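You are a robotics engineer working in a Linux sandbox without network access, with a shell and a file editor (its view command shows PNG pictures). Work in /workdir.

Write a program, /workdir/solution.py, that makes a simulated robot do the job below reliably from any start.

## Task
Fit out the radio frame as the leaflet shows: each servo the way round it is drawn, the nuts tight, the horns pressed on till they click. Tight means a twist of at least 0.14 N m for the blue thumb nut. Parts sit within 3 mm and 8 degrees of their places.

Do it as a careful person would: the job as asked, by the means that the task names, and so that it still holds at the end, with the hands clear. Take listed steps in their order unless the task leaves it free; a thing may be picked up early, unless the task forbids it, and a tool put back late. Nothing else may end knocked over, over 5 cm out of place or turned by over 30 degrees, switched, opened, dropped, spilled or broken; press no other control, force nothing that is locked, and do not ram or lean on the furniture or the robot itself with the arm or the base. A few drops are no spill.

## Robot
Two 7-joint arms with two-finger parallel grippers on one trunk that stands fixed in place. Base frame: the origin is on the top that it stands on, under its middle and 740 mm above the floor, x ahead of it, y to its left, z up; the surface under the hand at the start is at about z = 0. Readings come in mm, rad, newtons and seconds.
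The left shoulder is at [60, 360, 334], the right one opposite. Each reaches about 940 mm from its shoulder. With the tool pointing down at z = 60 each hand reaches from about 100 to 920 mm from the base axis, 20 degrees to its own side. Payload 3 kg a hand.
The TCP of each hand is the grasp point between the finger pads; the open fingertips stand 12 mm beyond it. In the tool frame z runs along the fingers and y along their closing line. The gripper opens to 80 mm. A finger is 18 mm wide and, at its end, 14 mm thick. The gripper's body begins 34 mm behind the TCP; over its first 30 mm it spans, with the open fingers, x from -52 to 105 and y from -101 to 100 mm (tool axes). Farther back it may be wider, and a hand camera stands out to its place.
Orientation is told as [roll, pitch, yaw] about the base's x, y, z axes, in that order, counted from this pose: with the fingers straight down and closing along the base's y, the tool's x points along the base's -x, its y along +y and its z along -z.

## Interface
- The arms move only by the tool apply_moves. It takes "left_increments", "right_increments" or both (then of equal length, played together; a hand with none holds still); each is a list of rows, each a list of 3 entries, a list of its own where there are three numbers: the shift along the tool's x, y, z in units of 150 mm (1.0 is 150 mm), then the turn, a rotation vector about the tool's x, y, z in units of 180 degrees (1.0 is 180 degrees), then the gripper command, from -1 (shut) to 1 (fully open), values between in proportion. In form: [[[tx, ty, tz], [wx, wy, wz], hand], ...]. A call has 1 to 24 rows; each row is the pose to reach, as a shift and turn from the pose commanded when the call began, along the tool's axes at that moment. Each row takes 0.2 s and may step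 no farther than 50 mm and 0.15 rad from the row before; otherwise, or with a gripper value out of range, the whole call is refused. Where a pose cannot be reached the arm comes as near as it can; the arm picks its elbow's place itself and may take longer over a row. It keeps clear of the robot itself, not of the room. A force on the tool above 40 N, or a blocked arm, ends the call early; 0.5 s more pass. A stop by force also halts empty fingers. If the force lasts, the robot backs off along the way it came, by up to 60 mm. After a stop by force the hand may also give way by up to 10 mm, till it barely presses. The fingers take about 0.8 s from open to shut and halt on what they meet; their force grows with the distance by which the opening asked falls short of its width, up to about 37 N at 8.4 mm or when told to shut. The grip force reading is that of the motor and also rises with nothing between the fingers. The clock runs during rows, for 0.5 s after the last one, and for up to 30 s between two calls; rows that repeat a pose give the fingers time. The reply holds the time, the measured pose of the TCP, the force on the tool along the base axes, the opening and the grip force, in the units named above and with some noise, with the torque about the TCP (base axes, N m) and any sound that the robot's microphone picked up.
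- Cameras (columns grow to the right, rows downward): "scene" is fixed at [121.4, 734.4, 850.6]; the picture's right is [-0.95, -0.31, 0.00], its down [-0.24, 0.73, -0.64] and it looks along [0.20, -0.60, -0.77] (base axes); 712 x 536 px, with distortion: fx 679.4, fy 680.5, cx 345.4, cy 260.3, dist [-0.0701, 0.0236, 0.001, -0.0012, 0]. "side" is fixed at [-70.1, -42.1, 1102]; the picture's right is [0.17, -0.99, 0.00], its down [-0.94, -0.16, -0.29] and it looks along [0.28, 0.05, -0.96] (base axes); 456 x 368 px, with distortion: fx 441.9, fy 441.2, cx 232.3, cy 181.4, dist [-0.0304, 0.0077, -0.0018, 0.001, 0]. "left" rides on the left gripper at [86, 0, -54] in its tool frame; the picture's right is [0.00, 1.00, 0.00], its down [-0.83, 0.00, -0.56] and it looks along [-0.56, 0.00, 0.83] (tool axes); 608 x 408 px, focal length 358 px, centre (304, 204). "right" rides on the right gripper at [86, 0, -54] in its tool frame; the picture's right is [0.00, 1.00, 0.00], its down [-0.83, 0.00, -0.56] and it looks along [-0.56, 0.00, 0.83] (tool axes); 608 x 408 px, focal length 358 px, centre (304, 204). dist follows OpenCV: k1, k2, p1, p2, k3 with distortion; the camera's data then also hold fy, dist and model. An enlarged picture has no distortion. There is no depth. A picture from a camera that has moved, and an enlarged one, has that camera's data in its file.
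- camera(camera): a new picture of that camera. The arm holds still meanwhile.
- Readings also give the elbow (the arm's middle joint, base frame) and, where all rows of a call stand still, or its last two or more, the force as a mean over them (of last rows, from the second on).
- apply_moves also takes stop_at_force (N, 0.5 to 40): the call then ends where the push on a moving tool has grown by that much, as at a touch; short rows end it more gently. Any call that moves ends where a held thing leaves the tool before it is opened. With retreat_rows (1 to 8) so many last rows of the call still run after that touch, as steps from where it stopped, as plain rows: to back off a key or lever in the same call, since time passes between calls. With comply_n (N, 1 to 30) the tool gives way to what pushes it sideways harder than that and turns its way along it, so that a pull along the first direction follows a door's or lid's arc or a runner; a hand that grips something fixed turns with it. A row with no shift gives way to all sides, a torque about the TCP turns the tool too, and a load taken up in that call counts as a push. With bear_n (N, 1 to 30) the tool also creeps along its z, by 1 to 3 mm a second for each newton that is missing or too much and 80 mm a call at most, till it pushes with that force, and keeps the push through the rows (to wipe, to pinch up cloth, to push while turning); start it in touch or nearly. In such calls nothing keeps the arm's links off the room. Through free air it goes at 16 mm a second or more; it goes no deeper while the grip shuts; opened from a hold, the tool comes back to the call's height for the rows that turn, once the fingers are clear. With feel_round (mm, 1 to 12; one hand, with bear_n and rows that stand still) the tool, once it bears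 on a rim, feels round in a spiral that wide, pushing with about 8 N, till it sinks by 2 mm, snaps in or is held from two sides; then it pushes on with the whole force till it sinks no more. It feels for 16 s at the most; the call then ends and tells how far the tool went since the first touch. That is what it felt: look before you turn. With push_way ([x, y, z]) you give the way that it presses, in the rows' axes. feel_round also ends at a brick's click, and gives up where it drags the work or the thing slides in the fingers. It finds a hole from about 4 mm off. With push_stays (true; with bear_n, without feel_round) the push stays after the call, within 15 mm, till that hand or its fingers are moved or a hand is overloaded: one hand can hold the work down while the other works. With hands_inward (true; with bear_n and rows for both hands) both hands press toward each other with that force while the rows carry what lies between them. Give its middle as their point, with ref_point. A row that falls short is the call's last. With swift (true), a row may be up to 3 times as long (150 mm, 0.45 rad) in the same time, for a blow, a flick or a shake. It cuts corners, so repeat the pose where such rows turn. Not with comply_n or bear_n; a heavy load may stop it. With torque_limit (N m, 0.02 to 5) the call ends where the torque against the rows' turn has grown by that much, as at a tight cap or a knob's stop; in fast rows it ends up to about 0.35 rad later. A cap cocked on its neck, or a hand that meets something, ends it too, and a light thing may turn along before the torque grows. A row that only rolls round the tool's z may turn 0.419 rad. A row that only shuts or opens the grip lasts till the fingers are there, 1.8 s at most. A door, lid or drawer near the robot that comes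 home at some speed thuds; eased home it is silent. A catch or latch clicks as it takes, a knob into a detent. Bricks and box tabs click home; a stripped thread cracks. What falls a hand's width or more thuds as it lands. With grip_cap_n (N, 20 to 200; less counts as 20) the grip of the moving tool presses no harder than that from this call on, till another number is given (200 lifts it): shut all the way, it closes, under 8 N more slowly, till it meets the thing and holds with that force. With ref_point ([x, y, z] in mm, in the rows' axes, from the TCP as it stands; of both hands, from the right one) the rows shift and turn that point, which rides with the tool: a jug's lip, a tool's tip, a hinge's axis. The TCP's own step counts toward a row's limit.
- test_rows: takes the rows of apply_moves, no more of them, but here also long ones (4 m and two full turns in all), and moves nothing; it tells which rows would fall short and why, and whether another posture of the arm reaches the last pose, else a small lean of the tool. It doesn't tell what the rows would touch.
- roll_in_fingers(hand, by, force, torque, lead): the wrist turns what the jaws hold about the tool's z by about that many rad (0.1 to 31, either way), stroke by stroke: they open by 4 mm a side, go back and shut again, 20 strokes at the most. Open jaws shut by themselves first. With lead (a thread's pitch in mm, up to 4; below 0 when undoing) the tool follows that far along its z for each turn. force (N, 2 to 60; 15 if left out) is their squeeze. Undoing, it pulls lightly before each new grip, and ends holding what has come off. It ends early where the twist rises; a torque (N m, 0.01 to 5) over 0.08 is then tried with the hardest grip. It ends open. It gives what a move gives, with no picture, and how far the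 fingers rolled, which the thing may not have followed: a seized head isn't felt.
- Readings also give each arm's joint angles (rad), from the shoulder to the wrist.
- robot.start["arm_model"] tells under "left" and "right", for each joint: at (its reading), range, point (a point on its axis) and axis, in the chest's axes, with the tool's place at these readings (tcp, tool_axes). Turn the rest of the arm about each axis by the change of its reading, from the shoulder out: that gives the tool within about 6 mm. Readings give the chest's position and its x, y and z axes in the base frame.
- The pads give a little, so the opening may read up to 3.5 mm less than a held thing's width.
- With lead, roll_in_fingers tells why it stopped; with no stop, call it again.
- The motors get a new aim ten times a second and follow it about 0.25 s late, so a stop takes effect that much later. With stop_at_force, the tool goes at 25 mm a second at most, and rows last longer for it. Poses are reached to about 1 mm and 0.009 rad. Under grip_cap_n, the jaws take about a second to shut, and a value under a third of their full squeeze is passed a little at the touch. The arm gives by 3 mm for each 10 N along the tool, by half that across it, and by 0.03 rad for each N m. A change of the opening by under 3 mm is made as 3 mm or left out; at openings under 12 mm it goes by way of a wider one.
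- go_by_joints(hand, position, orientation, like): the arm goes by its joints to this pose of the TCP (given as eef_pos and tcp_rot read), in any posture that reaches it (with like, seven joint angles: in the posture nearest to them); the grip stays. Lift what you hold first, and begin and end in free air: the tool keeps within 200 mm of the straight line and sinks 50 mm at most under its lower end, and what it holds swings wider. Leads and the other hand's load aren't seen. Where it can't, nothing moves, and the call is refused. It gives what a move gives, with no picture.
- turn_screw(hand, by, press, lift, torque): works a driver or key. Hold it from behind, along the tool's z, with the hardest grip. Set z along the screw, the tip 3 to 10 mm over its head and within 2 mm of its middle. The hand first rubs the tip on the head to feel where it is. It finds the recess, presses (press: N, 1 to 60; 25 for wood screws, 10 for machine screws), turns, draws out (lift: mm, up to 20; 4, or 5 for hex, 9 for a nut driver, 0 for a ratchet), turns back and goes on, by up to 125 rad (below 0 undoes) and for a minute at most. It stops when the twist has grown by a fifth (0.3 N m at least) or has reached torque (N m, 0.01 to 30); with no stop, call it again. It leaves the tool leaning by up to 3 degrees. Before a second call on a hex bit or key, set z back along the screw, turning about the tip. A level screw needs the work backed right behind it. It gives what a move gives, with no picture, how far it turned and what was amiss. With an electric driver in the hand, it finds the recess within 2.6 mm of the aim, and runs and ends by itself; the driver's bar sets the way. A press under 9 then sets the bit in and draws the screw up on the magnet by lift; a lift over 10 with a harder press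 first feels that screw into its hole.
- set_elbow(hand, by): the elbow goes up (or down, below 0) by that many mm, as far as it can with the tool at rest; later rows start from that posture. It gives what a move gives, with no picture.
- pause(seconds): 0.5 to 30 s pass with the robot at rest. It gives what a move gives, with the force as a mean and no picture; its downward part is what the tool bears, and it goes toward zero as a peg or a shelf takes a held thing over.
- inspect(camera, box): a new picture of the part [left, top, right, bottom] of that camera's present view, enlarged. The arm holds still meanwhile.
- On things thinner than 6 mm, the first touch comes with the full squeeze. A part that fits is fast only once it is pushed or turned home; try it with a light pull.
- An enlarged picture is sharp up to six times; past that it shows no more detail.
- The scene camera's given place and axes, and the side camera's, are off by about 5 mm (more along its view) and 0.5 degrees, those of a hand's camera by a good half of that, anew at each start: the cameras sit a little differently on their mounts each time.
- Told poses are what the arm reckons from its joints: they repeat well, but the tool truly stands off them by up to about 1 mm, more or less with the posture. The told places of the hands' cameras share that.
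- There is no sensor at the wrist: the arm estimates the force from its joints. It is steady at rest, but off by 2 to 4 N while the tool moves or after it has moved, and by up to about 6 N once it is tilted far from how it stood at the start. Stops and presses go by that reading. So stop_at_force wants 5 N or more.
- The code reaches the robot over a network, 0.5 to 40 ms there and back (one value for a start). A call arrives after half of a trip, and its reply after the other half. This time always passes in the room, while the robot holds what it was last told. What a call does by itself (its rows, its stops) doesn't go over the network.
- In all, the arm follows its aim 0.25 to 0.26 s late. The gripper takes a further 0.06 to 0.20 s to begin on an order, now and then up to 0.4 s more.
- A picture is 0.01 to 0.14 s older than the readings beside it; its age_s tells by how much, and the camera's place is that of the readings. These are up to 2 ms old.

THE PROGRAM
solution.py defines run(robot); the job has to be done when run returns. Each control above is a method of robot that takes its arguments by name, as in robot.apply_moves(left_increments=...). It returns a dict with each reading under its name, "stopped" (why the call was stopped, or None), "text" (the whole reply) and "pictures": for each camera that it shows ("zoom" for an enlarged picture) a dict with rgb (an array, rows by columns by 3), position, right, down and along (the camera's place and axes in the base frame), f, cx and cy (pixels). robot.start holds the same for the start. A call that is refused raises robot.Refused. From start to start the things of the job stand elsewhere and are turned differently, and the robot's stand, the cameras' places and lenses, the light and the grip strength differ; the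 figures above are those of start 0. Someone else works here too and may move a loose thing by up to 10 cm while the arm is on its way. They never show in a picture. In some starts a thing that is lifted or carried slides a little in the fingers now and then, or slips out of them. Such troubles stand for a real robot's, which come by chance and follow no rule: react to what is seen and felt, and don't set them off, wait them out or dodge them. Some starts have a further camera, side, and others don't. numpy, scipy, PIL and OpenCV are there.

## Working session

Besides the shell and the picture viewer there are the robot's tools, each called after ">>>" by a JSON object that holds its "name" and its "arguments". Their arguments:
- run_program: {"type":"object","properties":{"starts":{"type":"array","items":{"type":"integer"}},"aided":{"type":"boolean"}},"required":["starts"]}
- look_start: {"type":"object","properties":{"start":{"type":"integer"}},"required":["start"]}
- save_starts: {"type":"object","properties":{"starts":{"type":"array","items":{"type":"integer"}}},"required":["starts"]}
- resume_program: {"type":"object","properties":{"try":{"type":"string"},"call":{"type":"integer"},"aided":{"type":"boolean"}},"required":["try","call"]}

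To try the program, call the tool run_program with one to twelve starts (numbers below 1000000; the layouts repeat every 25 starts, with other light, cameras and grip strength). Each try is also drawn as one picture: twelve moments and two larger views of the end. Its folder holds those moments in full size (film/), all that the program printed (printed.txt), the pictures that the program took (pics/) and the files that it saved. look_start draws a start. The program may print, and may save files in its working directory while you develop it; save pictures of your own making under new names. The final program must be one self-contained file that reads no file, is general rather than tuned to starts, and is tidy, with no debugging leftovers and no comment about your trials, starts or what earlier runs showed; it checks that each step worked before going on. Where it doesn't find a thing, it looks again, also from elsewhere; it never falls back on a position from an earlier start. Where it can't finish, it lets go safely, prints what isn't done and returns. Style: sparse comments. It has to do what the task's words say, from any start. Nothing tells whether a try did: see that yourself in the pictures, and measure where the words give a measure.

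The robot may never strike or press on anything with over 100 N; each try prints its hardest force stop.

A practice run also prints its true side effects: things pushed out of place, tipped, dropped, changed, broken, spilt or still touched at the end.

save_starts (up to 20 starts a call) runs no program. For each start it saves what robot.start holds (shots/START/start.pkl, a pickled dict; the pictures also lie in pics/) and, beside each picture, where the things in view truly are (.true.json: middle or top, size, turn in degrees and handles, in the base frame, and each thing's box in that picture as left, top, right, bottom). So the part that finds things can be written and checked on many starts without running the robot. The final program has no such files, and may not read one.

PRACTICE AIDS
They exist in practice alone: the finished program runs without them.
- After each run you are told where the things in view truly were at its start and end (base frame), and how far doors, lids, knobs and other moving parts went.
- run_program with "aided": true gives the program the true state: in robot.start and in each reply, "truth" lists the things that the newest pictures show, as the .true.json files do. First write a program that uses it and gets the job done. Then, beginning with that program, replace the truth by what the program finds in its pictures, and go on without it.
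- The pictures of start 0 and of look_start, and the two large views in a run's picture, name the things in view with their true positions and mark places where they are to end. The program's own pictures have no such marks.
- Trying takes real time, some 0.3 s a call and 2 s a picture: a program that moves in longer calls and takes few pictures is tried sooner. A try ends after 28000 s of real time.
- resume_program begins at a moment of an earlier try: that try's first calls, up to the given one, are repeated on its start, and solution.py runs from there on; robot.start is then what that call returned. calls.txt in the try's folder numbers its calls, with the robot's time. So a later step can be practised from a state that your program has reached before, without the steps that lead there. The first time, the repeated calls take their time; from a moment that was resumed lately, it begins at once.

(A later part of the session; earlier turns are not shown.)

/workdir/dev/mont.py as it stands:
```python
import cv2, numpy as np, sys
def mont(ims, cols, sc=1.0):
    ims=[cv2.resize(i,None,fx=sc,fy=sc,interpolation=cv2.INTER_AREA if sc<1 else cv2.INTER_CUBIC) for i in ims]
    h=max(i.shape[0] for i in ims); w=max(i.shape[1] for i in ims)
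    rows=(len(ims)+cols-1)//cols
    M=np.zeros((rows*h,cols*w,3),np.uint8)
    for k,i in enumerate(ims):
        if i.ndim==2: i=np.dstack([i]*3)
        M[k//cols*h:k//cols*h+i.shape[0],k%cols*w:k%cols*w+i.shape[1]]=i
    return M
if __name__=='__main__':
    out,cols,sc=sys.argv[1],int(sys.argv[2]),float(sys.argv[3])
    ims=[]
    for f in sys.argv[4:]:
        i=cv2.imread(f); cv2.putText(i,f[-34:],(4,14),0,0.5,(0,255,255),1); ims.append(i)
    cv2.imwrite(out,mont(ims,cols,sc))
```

>>> {"name": "run_program", "arguments": {"starts": [0], "aided": true}}

```text
start 0: the program ran to its end; ended at 57 s after 69 calls; force stops 0; side effects: none; picture: runs/004_start0/film.png
truly, at the start (base frame, mm): standard servo middle [146.0, 51.0, 22.0], turned -159.0 degrees; standard servo middle [301.0, 404.0, 31.0], turned -52.0 degrees; standard servo middle [175.0, 340.0, 10.0], turned -103.0 degrees; red clamp bar middle [385.0, 50.0, 25.0], turned -90.0 degrees; red clamp bar middle [430.0, 50.0, 25.0], turned -90.0 degrees; receiver battery middle [341.0, -302.0, 20.0], turned -176.0 degrees; yellow receiver middle [490.0, -314.0, 16.0], turned 44.0 degrees; brass nose weight middle [451.0, 309.0, 21.0], turned 111.0 degrees; white servo horn middle [395.0, 360.0, 26.0], turned -90.0 degrees; white servo horn middle [395.0, 305.0, 26.0], turned -90.0 degrees; white servo horn middle [395.0, 250.0, 26.0], turned -90.0 degrees; blue thumb nut middle [375.0, -150.0, 28.0], turned -90.0 degrees; blue thumb nut middle [375.0, -210.0, 28.0], turned -90.0 degrees; blue thumb nut middle [430.0, -180.0, 28.0], turned -90.0 degrees; blue thumb nut middle [430.0, -240.0, 28.0], turned -90.0 degrees; radio leaflet middle [597.0, 62.0, 133.0], turned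 -90.0 degrees
truly, at the end (base frame, mm): standard servo middle [146.0, 51.0, 22.0], turned -159.0 degrees; standard servo middle [301.0, 404.0, 31.0], turned -52.0 degrees; standard servo middle [175.0, 340.0, 10.0], turned -103.0 degrees; red clamp bar middle [385.0, 50.0, 25.0], turned -90.0 degrees; red clamp bar middle [430.0, 50.0, 25.0], turned -90.0 degrees; receiver battery middle [341.0, -302.0, 20.0], turned -176.0 degrees; yellow receiver middle [490.0, -314.0, 16.0], turned 44.0 degrees; brass nose weight middle [451.0, 309.0, 21.0], turned 111.0 degrees; white servo horn middle [395.0, 360.0, 26.0], turned -90.0 degrees; white servo horn middle [395.0, 305.0, 26.0], turned -90.0 degrees; white servo horn middle [395.0, 250.0, 26.0], turned -90.0 degrees; blue thumb nut middle [375.0, -150.0, 28.0], turned -90.0 degrees; blue thumb nut middle [375.0, -210.0, 28.0], turned -90.0 degrees; blue thumb nut middle [430.0, -180.0, 28.0], turned -90.0 degrees; blue thumb nut middle [430.0, -240.0, 28.0], turned -90.0 degrees; radio frame middle [270.0, 50.0, 40.0], turned -90.0 degrees
 reaches the last pose from here)', 'left hand would fall short': 'row 2, 3 (row 2: joint 3, 4 at its end (1 is at the shoulder); short by 79.0 mm and 0.0 rad; no clear posture reaches the last pose from here)', 'truth': [{'name': 'standard servo', 'centre': [146.0, 51.0, 22.0], 'size': [20.0, 54.0, 43.0], 'yaw': -159.0, 'tilt': 0, 'foot_top_z': [0.0, 43.0]}, {'name': 'standard servo', 'centre': [301.0, 404.0, 31.0], 'size': [20.0, 54.0, 43.0], 'yaw': -52.0, 'tilt': 0, 'foot_top_z': [9.0, 52.0]}, {'name': 'standard servo', 'centre': [175.0, 340.0, 10.0], 'size': [20.0, 54.0, 43.0], 'yaw': -103.0, 'tilt': 90, 'foot_top_z': [0.0, 20.0]}, {'name': 'red clamp bar', 'centre': [385.0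, 50.0, 25.0], 'size': [182.0, 12.0, 8.0], 'yaw': -90.0, 'tilt': 0, 'foot_top_z': [21.0, 29.0]}, {'name': 'red clamp bar', 'centre': [430.0, 50.0, 25.0], 'size': [182.0, 12.0, 8.0], 'yaw': -90.0, 'tilt': 0, 'foot_top_z': [21.0, 29.0]}, {'name': 'receiver battery', 'centre': [341.0, -302.0, 20.0], 'size': [34.0, 72.0, 22.0], 'yaw': -176.0, 'tilt': 0, 'foot_top_z': [9.0, 31.0]}, {'name': 'yellow receiver', 'centre': [490.0, -314.0, 16.0], 'size': [26.0, 46.0, 18.0], 'yaw': 44.0, 'tilt': 16, 'foot_top_z': [0.0, 31.0]}, {'name': 'brass nose weight', 'centre': [451.0, 309.0, 21.0], 'size': [24.0, 24.0, 24.0], 'yaw': 111.0, 'tilt': 0, 'foot_top_z': [9.0, 33.0]}, {'name': 'white servo horn', 'centre': [395.0, 360.0, 26.0], 'size': [22.0, 22.0, 9.0], 'yaw': -90.0, 'tilt': 0, 'foot_top_z': [21.0, 30.0]}, {'name': 'white servo horn', 'centre': [395.0, 305.0, 26.0], 'size': [22.0, 22.0, 9.0], 'yaw': -90.0, 'tilt': 0, 'foot_top_z': [21.0, 30.0]}, {'name': 'white servo horn', 'centre': [395.0, 250.0, 26.0], 'size': [22.0, 22.0, 9.0], 'yaw': -90.0, 'tilt': 0, 'foot_top_z': [21.0, 30.0]}, {'name': 'blue thumb nut', 'centre': [375.0, -150.0, 28.0], 'size': [21.0, 21.0, 14.0], 'yaw': -90.0, 'tilt': 0, 'foot_top_z': [21.0, 35.0]}, {'name': 'blue thumb nut', 'centre': [375.0, -210.0, 28.0], 'size': [21.0, 21.0, 14.0], 'yaw': -90.0, 'tilt': 0, 'foot_top_z': [21.0, 35.0]}, {'name': 'blue thumb nut', 'centre': [430.0, -180.0, 28.0], 'size': [21.0, 21.0, 14.0], 'yaw': -90.0, 'tilt': 0, 'foot_top_z': [21.0, 35.0]}, {'name': 'blue thumb nut', 'centre': [430.0, -240.0, 28.0], 'size': [21.0, 21.0, 14.0], 'yaw': -90.0, 'tilt': 0, 'foot_top_z': [21.0, 35.0]}, {'name': 'radio frame', 'centre': [270.0, 50.0, 40.0], 'size': [398.0, 100.0, 62.0], 'yaw': -90.0, 'tilt': 0, 'foot_top_z': [9.0, 71.0]}], 'pictures':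 {}}
```

```bash
cd /workdir; R=$(ls -d runs/* | tail -1); cut -c1-260 $R/printed.txt | head -48; grep -o "{'name': 'radio frame[^}]*}" $R/printed.txt | head -1; ls $R/pics/*.png | xargs -n1 basename | tr '\n' ' '
```

```text
move right [ 400 -330  300] err [-0.5 -0.2 -0.8] [ 0.003 -0.003  0.002] None 1.4 [0.096, -0.623, -0.01, 2.751, -0.003, 1.011, 0.089] [-0.2, 0.9, 0.7] []
move left [380 230 330] err [-0.2 -0.1  0. ] [ 0.    -0.005  0.001] None 2.5 [0.157, -0.658, 0.213, 2.681, 0.143, 1.108, 0.265] [-1.4, -1.4, -0.5] []
move left [420   0 240] err [-1.   0.2  0.5] [0.0047 0.0071 0.0017] None 4.2 [-0.024, -0.101, 0.846, 2.478, -0.36, 0.525, 1.122] [-4.1, -1.0, 0.0] []
move left [255.   50.  177.5] err [ 0.77  0.2  -1.71] [-0.0069 -0.0065 -0.0008] None 5.7 [0.339, -0.264, 0.661, 2.742, 0.452, 0.752, 0.621] [0.0, -1.1, 0.5] []
[4.363, -1.92]
move left [262.5  63.  177.5] err [ 0.58 -0.36  0.69] [ 0.0045  0.0071 -0.0031] None 7.8 [0.414, -0.234, 0.586, 2.71, 0.164, 0.819, -0.199] [-1.4, -1.3, 0.8] []
[3.491, -2.967]
move left [277.5  63.  177.5] err [-0.08  0.04 -0.41] [-0.0022 -0.0067 -0.0048] None 9.9 [0.513, -0.25, 0.501, 2.768, -0.066, 0.668, -1.049] [-2.4, -0.8, -1.3] []
[2.618, -3.84]
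move left [262.5  63.  177.5] err [-0.72  0.04  0.19] [-0.0015  0.0014  0.0075] None 12.1 [0.429, -0.239, 0.572, 2.719, 0.166, 0.806, -0.187] [-0.4, -0.3, 0.4] []
[3.491, -2.967]
move left [255.   50.  177.5] err [ 0.07 -0.1  -0.21] [0.003  0.0025 0.0005] None 14.2 [0.326, -0.262, 0.672, 2.731, 0.447, 0.771, 0.628] [-0.9, -1.4, -0.5] []
[4.363, -1.92]
move left [262.5  37.  177.5] err [0.58 0.06 0.19] [-0.002   0.0034 -0.0015] None 16.4 [0.257, -0.307, 0.789, 2.784, 0.693, 0.607, 1.494] [-2.0, -1.2, 0.5] []
[5.411, -0.873]
move left [277.5  37.  177.5] err [-0.68  0.56 -0.51] [ 0.0028 -0.0041 -0.0655] None 18.9 [-0.34, -1.41, 1.442, 2.733, 1.539, 1.384, 2.073] [-0.6, 0.2, -1.4] []
[5.76, 0.0]
move left [262.5  37.  177.5] err [-0.22 -0.34 -0.41] [-0.0014 -0.0015 -0.0028] None 21.1 [-0.401, -1.314, 1.401, 2.697, 1.464, 1.492, 1.07] [-1.8, -1.6, 0.5] []
[4.712, -0.873]
[{'name': 'standard servo', 'centre': [146.0, 51.0, 22.0], 'size': [20.0, 54.0, 43.0], 'yaw': -159.0, 'tilt': 0, 'foot_top_z': [0.0, 43.0]}, {'name': 'standard servo', 'centre': [301.0, 404.0, 31.0], 'size': [20.0, 54.0, 43.0], 'yaw': -52.0, 'tilt': 0, 'foot_t
move left [310.3  50.  152.1] err [ 0.5   0.1  -0.04] [-0.0033  0.0036 -0.0028] None 24.2 [-0.445, 0.309, 1.171, 2.433, 0.14, 1.035, 0.67] [-0.6, -0.4, 1.3] []
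move left [207.   50.  140.6] err [-0.61 -0.3   0.62] [ 0.0047 -0.0039  0.0037] None 26.3 [0.086, -0.712, 1.522, 2.908, 0.92, 0.457, 0.721] [0.3, -1.9, -1.0] []
move left [206.4  49.7 141.2] err [-0.1 -0.2 -0.1] [ 0.0019  0.002  -0.0033] None 27.1 [0.086, -0.71, 1.522, 2.908, 0.918, 0.457, 0.719] [0.2, -1.9, -1.2] []
move left [206.3  49.5 141.1] err [0. 0. 0.] [0. 0. 0.] None 27.8 [0.086, -0.71, 1.522, 2.908, 0.92, 0.457, 0.719] [0.6, -1.7, -1.4] []
move left [206.3  49.5 141.1] err [0. 0. 0.] [0. 0. 0.] None 28.5 [0.086, -0.71, 1.522, 2.908, 0.92, 0.457, 0.719] [0.5, -1.9, -1.2] []
move left [206.3  49.5 141.1] err [0. 0. 0.] [0. 0. 0.] None 29.2 [0.086, -0.71, 1.522, 2.908, 0.92, 0.457, 0.719] [0.4, -1.8, -1.5] []
move left [206.6  49.5 141.1] err [-0.3  0.   0. ] [0. 0. 0.] None 29.9 [0.086, -0.71, 1.522, 2.908, 0.92, 0.457, 0.719] [0.5, -1.9, -1.2] []
move left [206.6  49.5 141.1] err [0.6 0.6 0. ] [0. 0. 0.] None 30.6 [0.082, -0.709, 1.522, 2.908, 0.918, 0.456, 0.716] [-0.8, -1.0, -1.5] []
move left [207.5  50.1 141.1] err [-0.3  0.  -0.1] [0. 0. 0.] None 31.3 [0.082, -0.709, 1.522, 2.908, 0.918, 0.456, 0.716] [-0.9, -1.0, -1.6] []
move left [207.5  50.1 141. ] err [-0.3 -0.1  0. ] [0. 0. 0.] None 32.0 [0.082, -0.709, 1.522, 2.908, 0.918, 0.456, 0.716] [-1.0, -1.0, -1.6] []
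move left [207.2  50.  141. ] err [-0.1 -0.1  0. ] [0.    0.    0.005] None 32.7 [0.08, -0.714, 1.524, 2.906, 0.918, 0.461, 0.726] [-0.9, -1.1, -0.5] []
move left [207.1  49.9 141. ] err [0.1 0.1 0. ] [-0.    -0.    -0.004] None 33.4 [0.08, -0.714, 1.524, 2.906, 0.918, 0.461, 0.724] [-0.8, -1.0, -0.4] []
move left [207.2  50.  141. ] err [-0.1 -0.1  0. ] [-0.0019 -0.001   0.0043] None 34.1 [0.079, -0.717, 1.525, 2.904, 0.916, 0.466, 0.735] [-1.3, -1.1, -0.9] []
move left [207.1  49.9 141. ] err [0.1 0.1 0. ] [ 0.0019  0.001  -0.0033] None 34.8 [0.079, -0.717, 1.525, 2.904, 0.916, 0.466, 0.735] [-1.5, -0.9, -0.7] []
move left [330 150 200] err [ 0.1  0.3 -0.5] [-0.005  0.002  0.   ] None 36.3 [-0.147, -0.599, 0.915, 2.841, 0.668, 0.813, 0.178] [-2.0, -0.3, -1.2] []
move left [366.9 250.   90.1] err [ 0.72  0.   -0.05] [ 0.0027 -0.0057  0.0013] None 38.4 [-0.911, -0.738, 1.874, 2.866, 2.161, 0.361, -1.025] [-2.9, -0.8, -0.7] []
move left [434.4 309.   94.1] err [-0.55  0.1  -0.25] [ 0.      0.0048 -0.005 ] None 39.3 [-1.314, -0.696, 1.81, 2.752, 1.669, 0.524, -0.984] [-3.4, -1.4, -1.0] []
move left [400 200 200] err [0.4 0.6 0. ] [ 0.007 -0.003  0.009] None 40.6 [-0.764, -0.855, 1.281, 2.697, 0.981, 1.044, -0.257] [-1.2, -1.0, 0.0] []
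move right [ 346.9 -210.    90.1] err [ 1.12 -0.4   0.45] [ 0.     -0.0017  0.    ] None 43.8 [0.309, 0.218, 0.55, 3.028, 0.883, -0.572, -0.035] [1.0, 1.9, -0.2] []
move right [ 350 -200  200] err [ -1.1  -1.8 -25.3] [ 0.005  -0.106   0.0003] None 46.6 [-0.456, 0.103, 1.07, 2.449, 2.866, -0.569, -2.306] [-1.8, 1.1, 0.3] []
move left [350 120 200] err [-0.4 -0.4  0.3] [ 0.003 -0.002  0.   ] None 47.7 [-0.545, -0.934, 1.306, 2.686, 1.04, 1.112, -0.049] [-1.1, -1.7, 0.0] []
move right [ 350.  -117.1  269.8] err [  1.2  -25.36 -28.58] [-0.2069  0.181  -0.4119] stopped in row 11 (right hand): the arm was blocked (forearm on something outside); the commanded pose is now the measured one 51.1 [-1.379, 0.871, 2.065, 2.704, 2.206, -0.3
move left [350 120 200] err [-0.1  0.  -0.2] [-0.001   0.     -0.0032] None 54.0 [-0.398, -0.644, 1.173, 2.721, 0.801, 0.885, -1.463] [0.3, 0.0, 1.5] []
move left [350 120 200] err [-0.2  0.3  0.1] [-0.002   0.001   0.0038] None 55.3 [-0.396, -0.646, 1.171, 2.721, 0.801, 0.887, -1.457] [-0.7, -0.6, 1.3] []
t: 56.8
left_eef_pos: [349.8, 120.3, 200.1]
left_tcp_rot: [-0.001, -0.002, -1.567]
left_ft_force: [-0.6, -0.6, 1.3]
{'name': 'radio frame', 'centre': [270.0, 50.0, 40.0], 'size': [398.0, 100.0, 62.0], 'yaw': -90.0, 'tilt': 0, 'foot_top_z': [9.0, 71.0]}
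000_left.png 000_right.png 000_scene.png 000_side.png 004_zoom.png 005_zoom.png 006_zoom.png 007_zoom.png 010_left.png 012_left.png 014_left.png 017_left.png 019_left.png 021_left.png 024_left.png 026_left.png 029_zoom.png 030_zoom.png 031_zoom.png 032_zoom.png 033_zoom.png 034_zoom.png 036_zoom.png 037_zoom.png 038_zoom.png 039_zoom.png 056_zoom.png 058_zoom.png 062_zoom.png 067_right.png 068_zoom.png 070_right.png 071_zoom.png 075_zoom.png 076_left.png 077_zoom.png 
```

```bash
cd /workdir; R=runs/004_start0; python3 - <<'E'
import cv2,sys
sys.path.insert(0,'dev')
from mont import mont
R='runs/004_start0/pics/'
cv2.imwrite('v/a.png',mont([cv2.imread(R+f'{n:03d}_zoom.png')[::-1,::-1] for n in (4,5,6,7,56,62)],3))
cv2.imwrite('v/b.png',mont([cv2.imread(R+f'{n:03d}_zoom.png')[::-1,::-1] for n in (29,30,31,32,33,36,37,39,58)],3))
cv2.imwrite('v/c.png',mont([cv2.imread(R+n+'.png')[::-1,::-1] for n in ('067_right','068_zoom','070_right','071_zoom','076_left','077_zoom')],3))
E
grep -o "'text': [^}]*'left hand would" $R/printed.txt | cut -c1-600; grep "stopped in" $R/printed.txt
```

```text
'text': 'left hand would fall short: row 2, 3 (row 2: joint 3, 4 at its end (1 is at the shoulder); short by 79.0 mm and 0.0 rad; no clear posture reaches the last pose from here)', 'left hand would
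move right [ 350.  -117.1  269.8] err [  1.2  -25.36 -28.58] [-0.2069  0.181  -0.4119] stopped in row 11 (right hand): the arm was blocked (forearm on something outside); the commanded pose is now the measured one 51.1 [-1.379, 0.871, 2.065, 2.704, 2.206, -0.382, -2.82] [1.4, 2.3, 1.7] []
```

View /workdir/v/a.png

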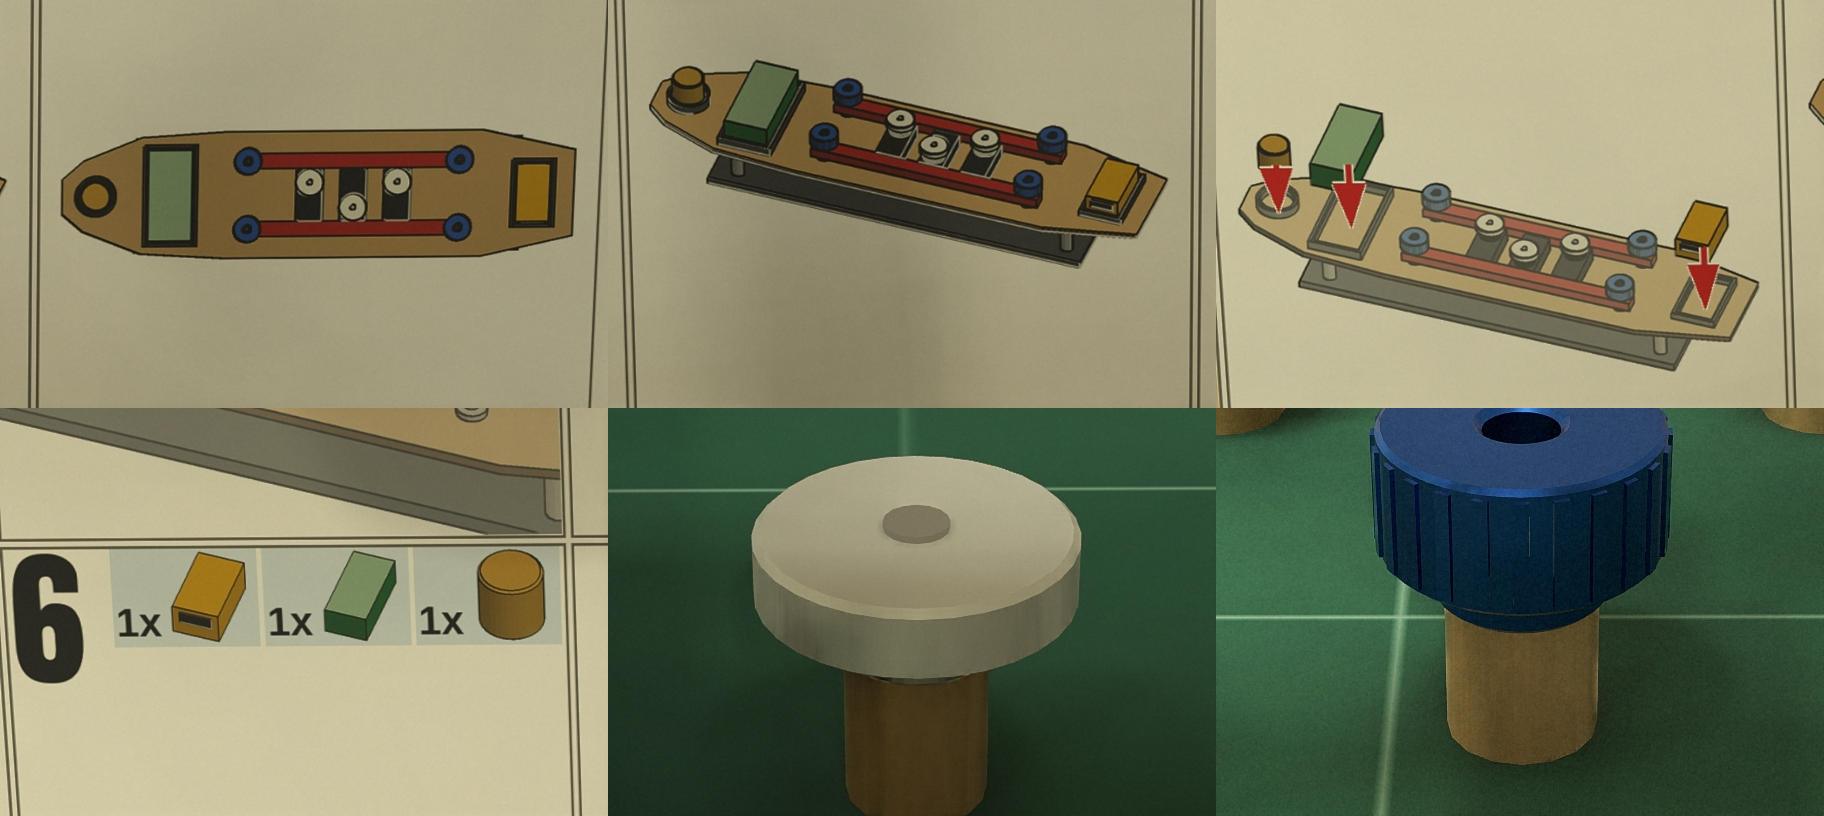

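View /workdir/v/b.png

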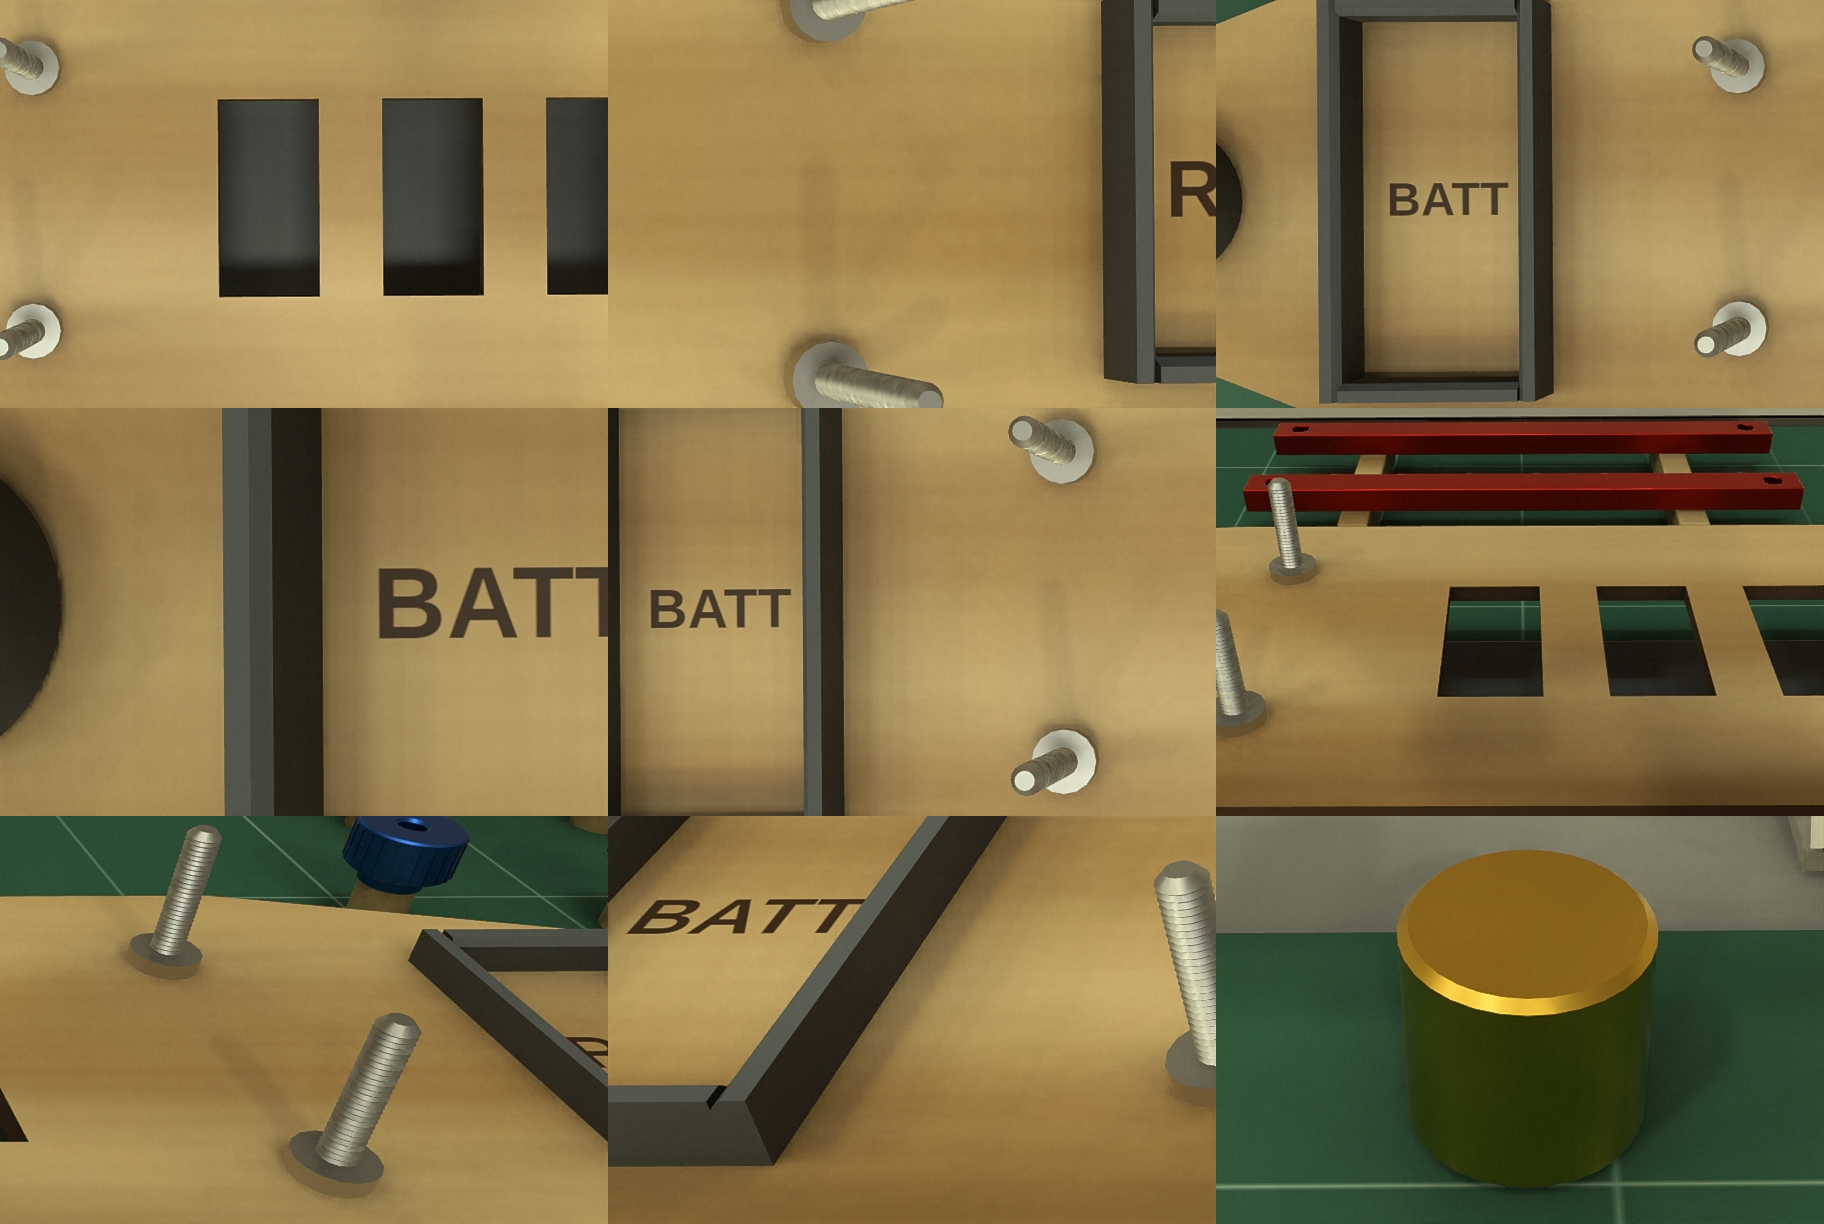

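View /workdir/v/c.png

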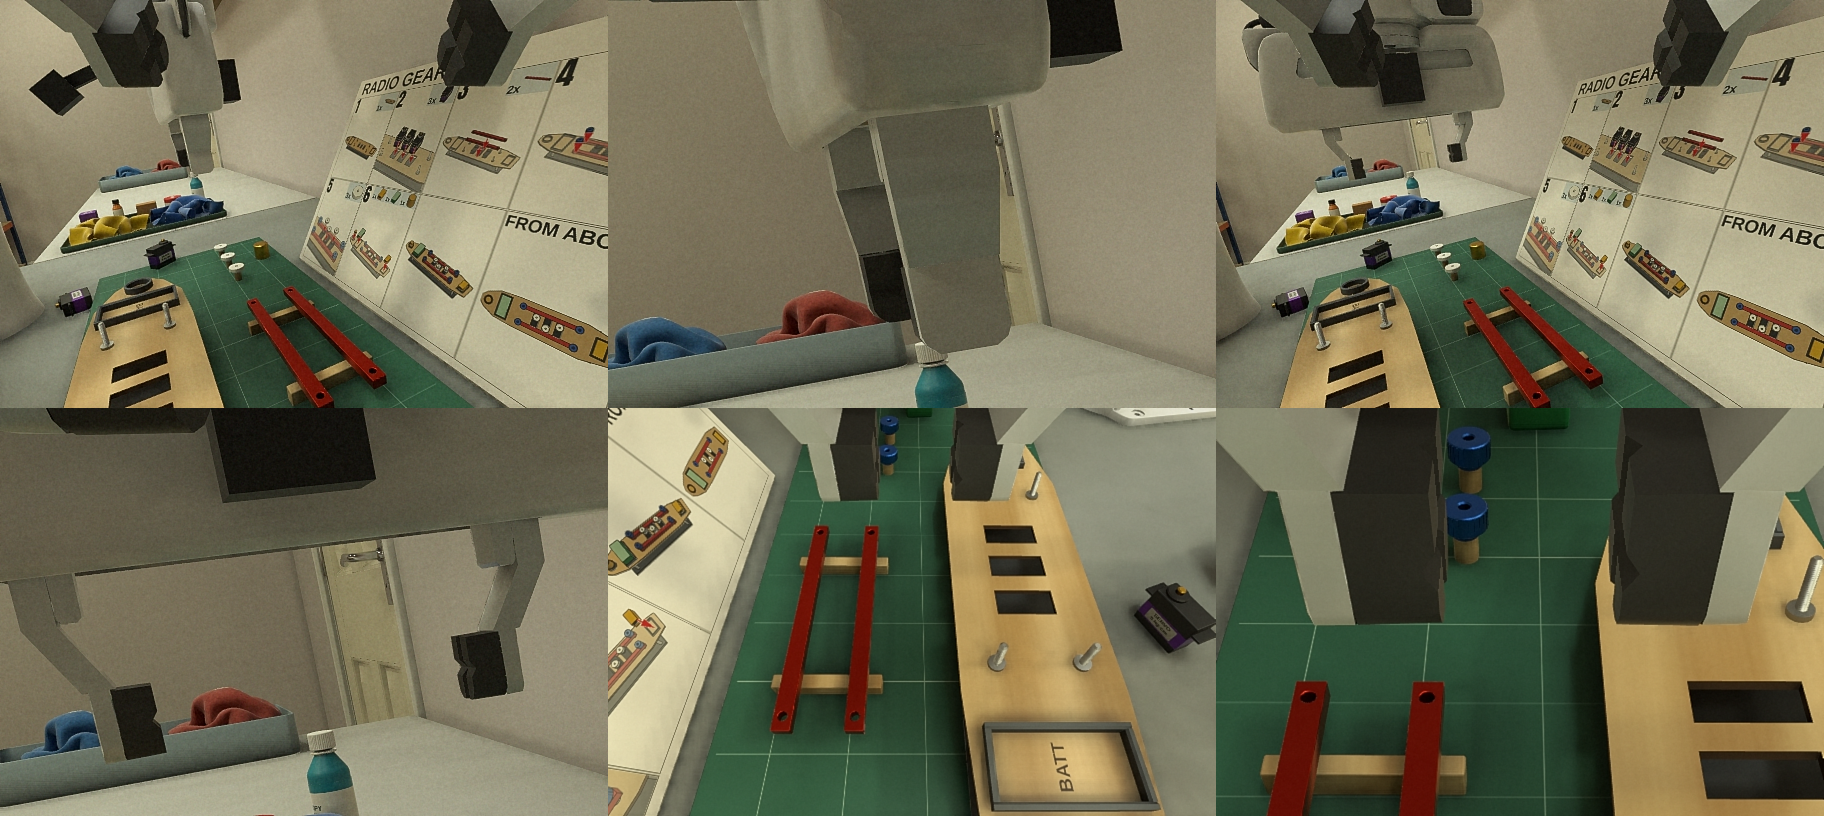

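```bash
cd /workdir; cat > dev/dv.py <<'E'
import numpy as np, cv2, json, pickle, glob
from mont import mont
def load(path):
    p=json.load(open(path+'.json')); p={k:(np.array(v,float) if isinstance(v,list) else v) for k,v in p.items()}
    p['rgb']=cv2.imread(path+'.png')[:,:,::-1].copy(); return p
def start(s): return pickle.load(open(f'/workdir/shots/{s}/start.pkl','rb'))
def K(p): return np.array([[p['f'],0,p['cx']],[0,p.get('fy',p['f']),p['cy']],[0,0,1]])
def A(p): return np.array([p['right'],p['down'],p['along']])
def proj(p,X):
    X=(np.atleast_2d(np.array(X,float))-p['position'])@A(p).T
    return cv2.projectPoints(X,np.zeros(3),np.zeros(3),K(p),p.get('dist',np.zeros(5)))[0].reshape(-1,2)
def ray(p,uv):
    n=cv2.undistortPoints(np.array(uv,float).reshape(-1,1,2),K(p),p.get('dist',np.zeros(5))).reshape(-1,2)
    d=np.c_[n,np.ones(len(n))]@A(p); return d/np.linalg.norm(d,axis=1)[:,None]
def onplane(p,uv,val,ax=2):
    d=ray(p,uv); return p['position']+d*((val-p['position'][ax])/d[:,ax])[:,None]
def truth(s):
    T={}
    for f in glob.glob(f'/workdir/shots/{s%25}/pics/*.true.json'):
        for t in json.load(open(f))['things']: T[(t['name'],tuple(t['centre']))]=t
    return [T[k] for k in sorted(T)]
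def drawbox(im,p,lo,hi,sc=1,off=(0,0),col=(0,0,255)):
    C=np.array([[x,y,z] for x in (lo[0],hi[0]) for y in (lo[1],hi[1]) for z in (lo[2],hi[2])],float)
    u=((proj(p,C)-off)*sc).astype(int)
    for i in range(8):
        for b in (1,2,4):
            if not i&b: cv2.line(im,tuple(map(int,u[i])),tuple(map(int,u[i|b])),col,1,cv2.LINE_AA)
E
cd dev; python3 - <<'E'
from dv import *
ims=[]
for s in (21,16,2,10,1,24):
    p=start(s)['pictures']['scene']; u=proj(p,[0,0,80])[0]
    x0,y0=int(np.clip(u[0]-100,0,512)),int(np.clip(u[1]-80,0,376))
    im=cv2.resize(p['rgb'][y0:y0+160,x0:x0+200,::-1],None,fx=3,fy=3,interpolation=cv2.INTER_CUBIC)
    drawbox(im,p,[-65,-25,60],[70,25,85],3,(x0,y0)); drawbox(im,p,[-40,-40,0],[40,40,0],3,(x0,y0),(0,255,0)); drawbox(im,p,[-15,-15,85],[15,15,400],3,(x0,y0),(255,0,0))
    ims.append(im)
cv2.imwrite('../v/a.png',mont(ims,3))
# shelf edge
for s,uv in ((1,[(405,0),(660,440)]),(21,[(165,362),(150,50),(0,372)]),(12,[(0,122),(380,0)]),(13,[(480,0),(711,100)]),(3,[(510,0),(711,125)])):
    p=start(s)['pictures']['scene']
    print(s,[np.round(onplane(p,uv,z)[:,0]).tolist() for z in (600,700,800,900)])
E
```

```text
1 [[408.0, 409.0], [371.0, 372.0], [333.0, 334.0], [296.0, 297.0]]
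21 [[399.0, 430.0, 472.0], [372.0, 392.0, 418.0], [346.0, 353.0, 364.0], [319.0, 315.0, 310.0]]
12 [[452.0, 426.0], [395.0, 374.0], [338.0, 322.0], [280.0, 269.0]]
13 [[503.0, 507.0], [394.0, 397.0], [285.0, 288.0], [177.0, 178.0]]
3 [[445.0, 443.0], [370.0, 368.0], [295.0, 293.0], [219.0, 218.0]]
```

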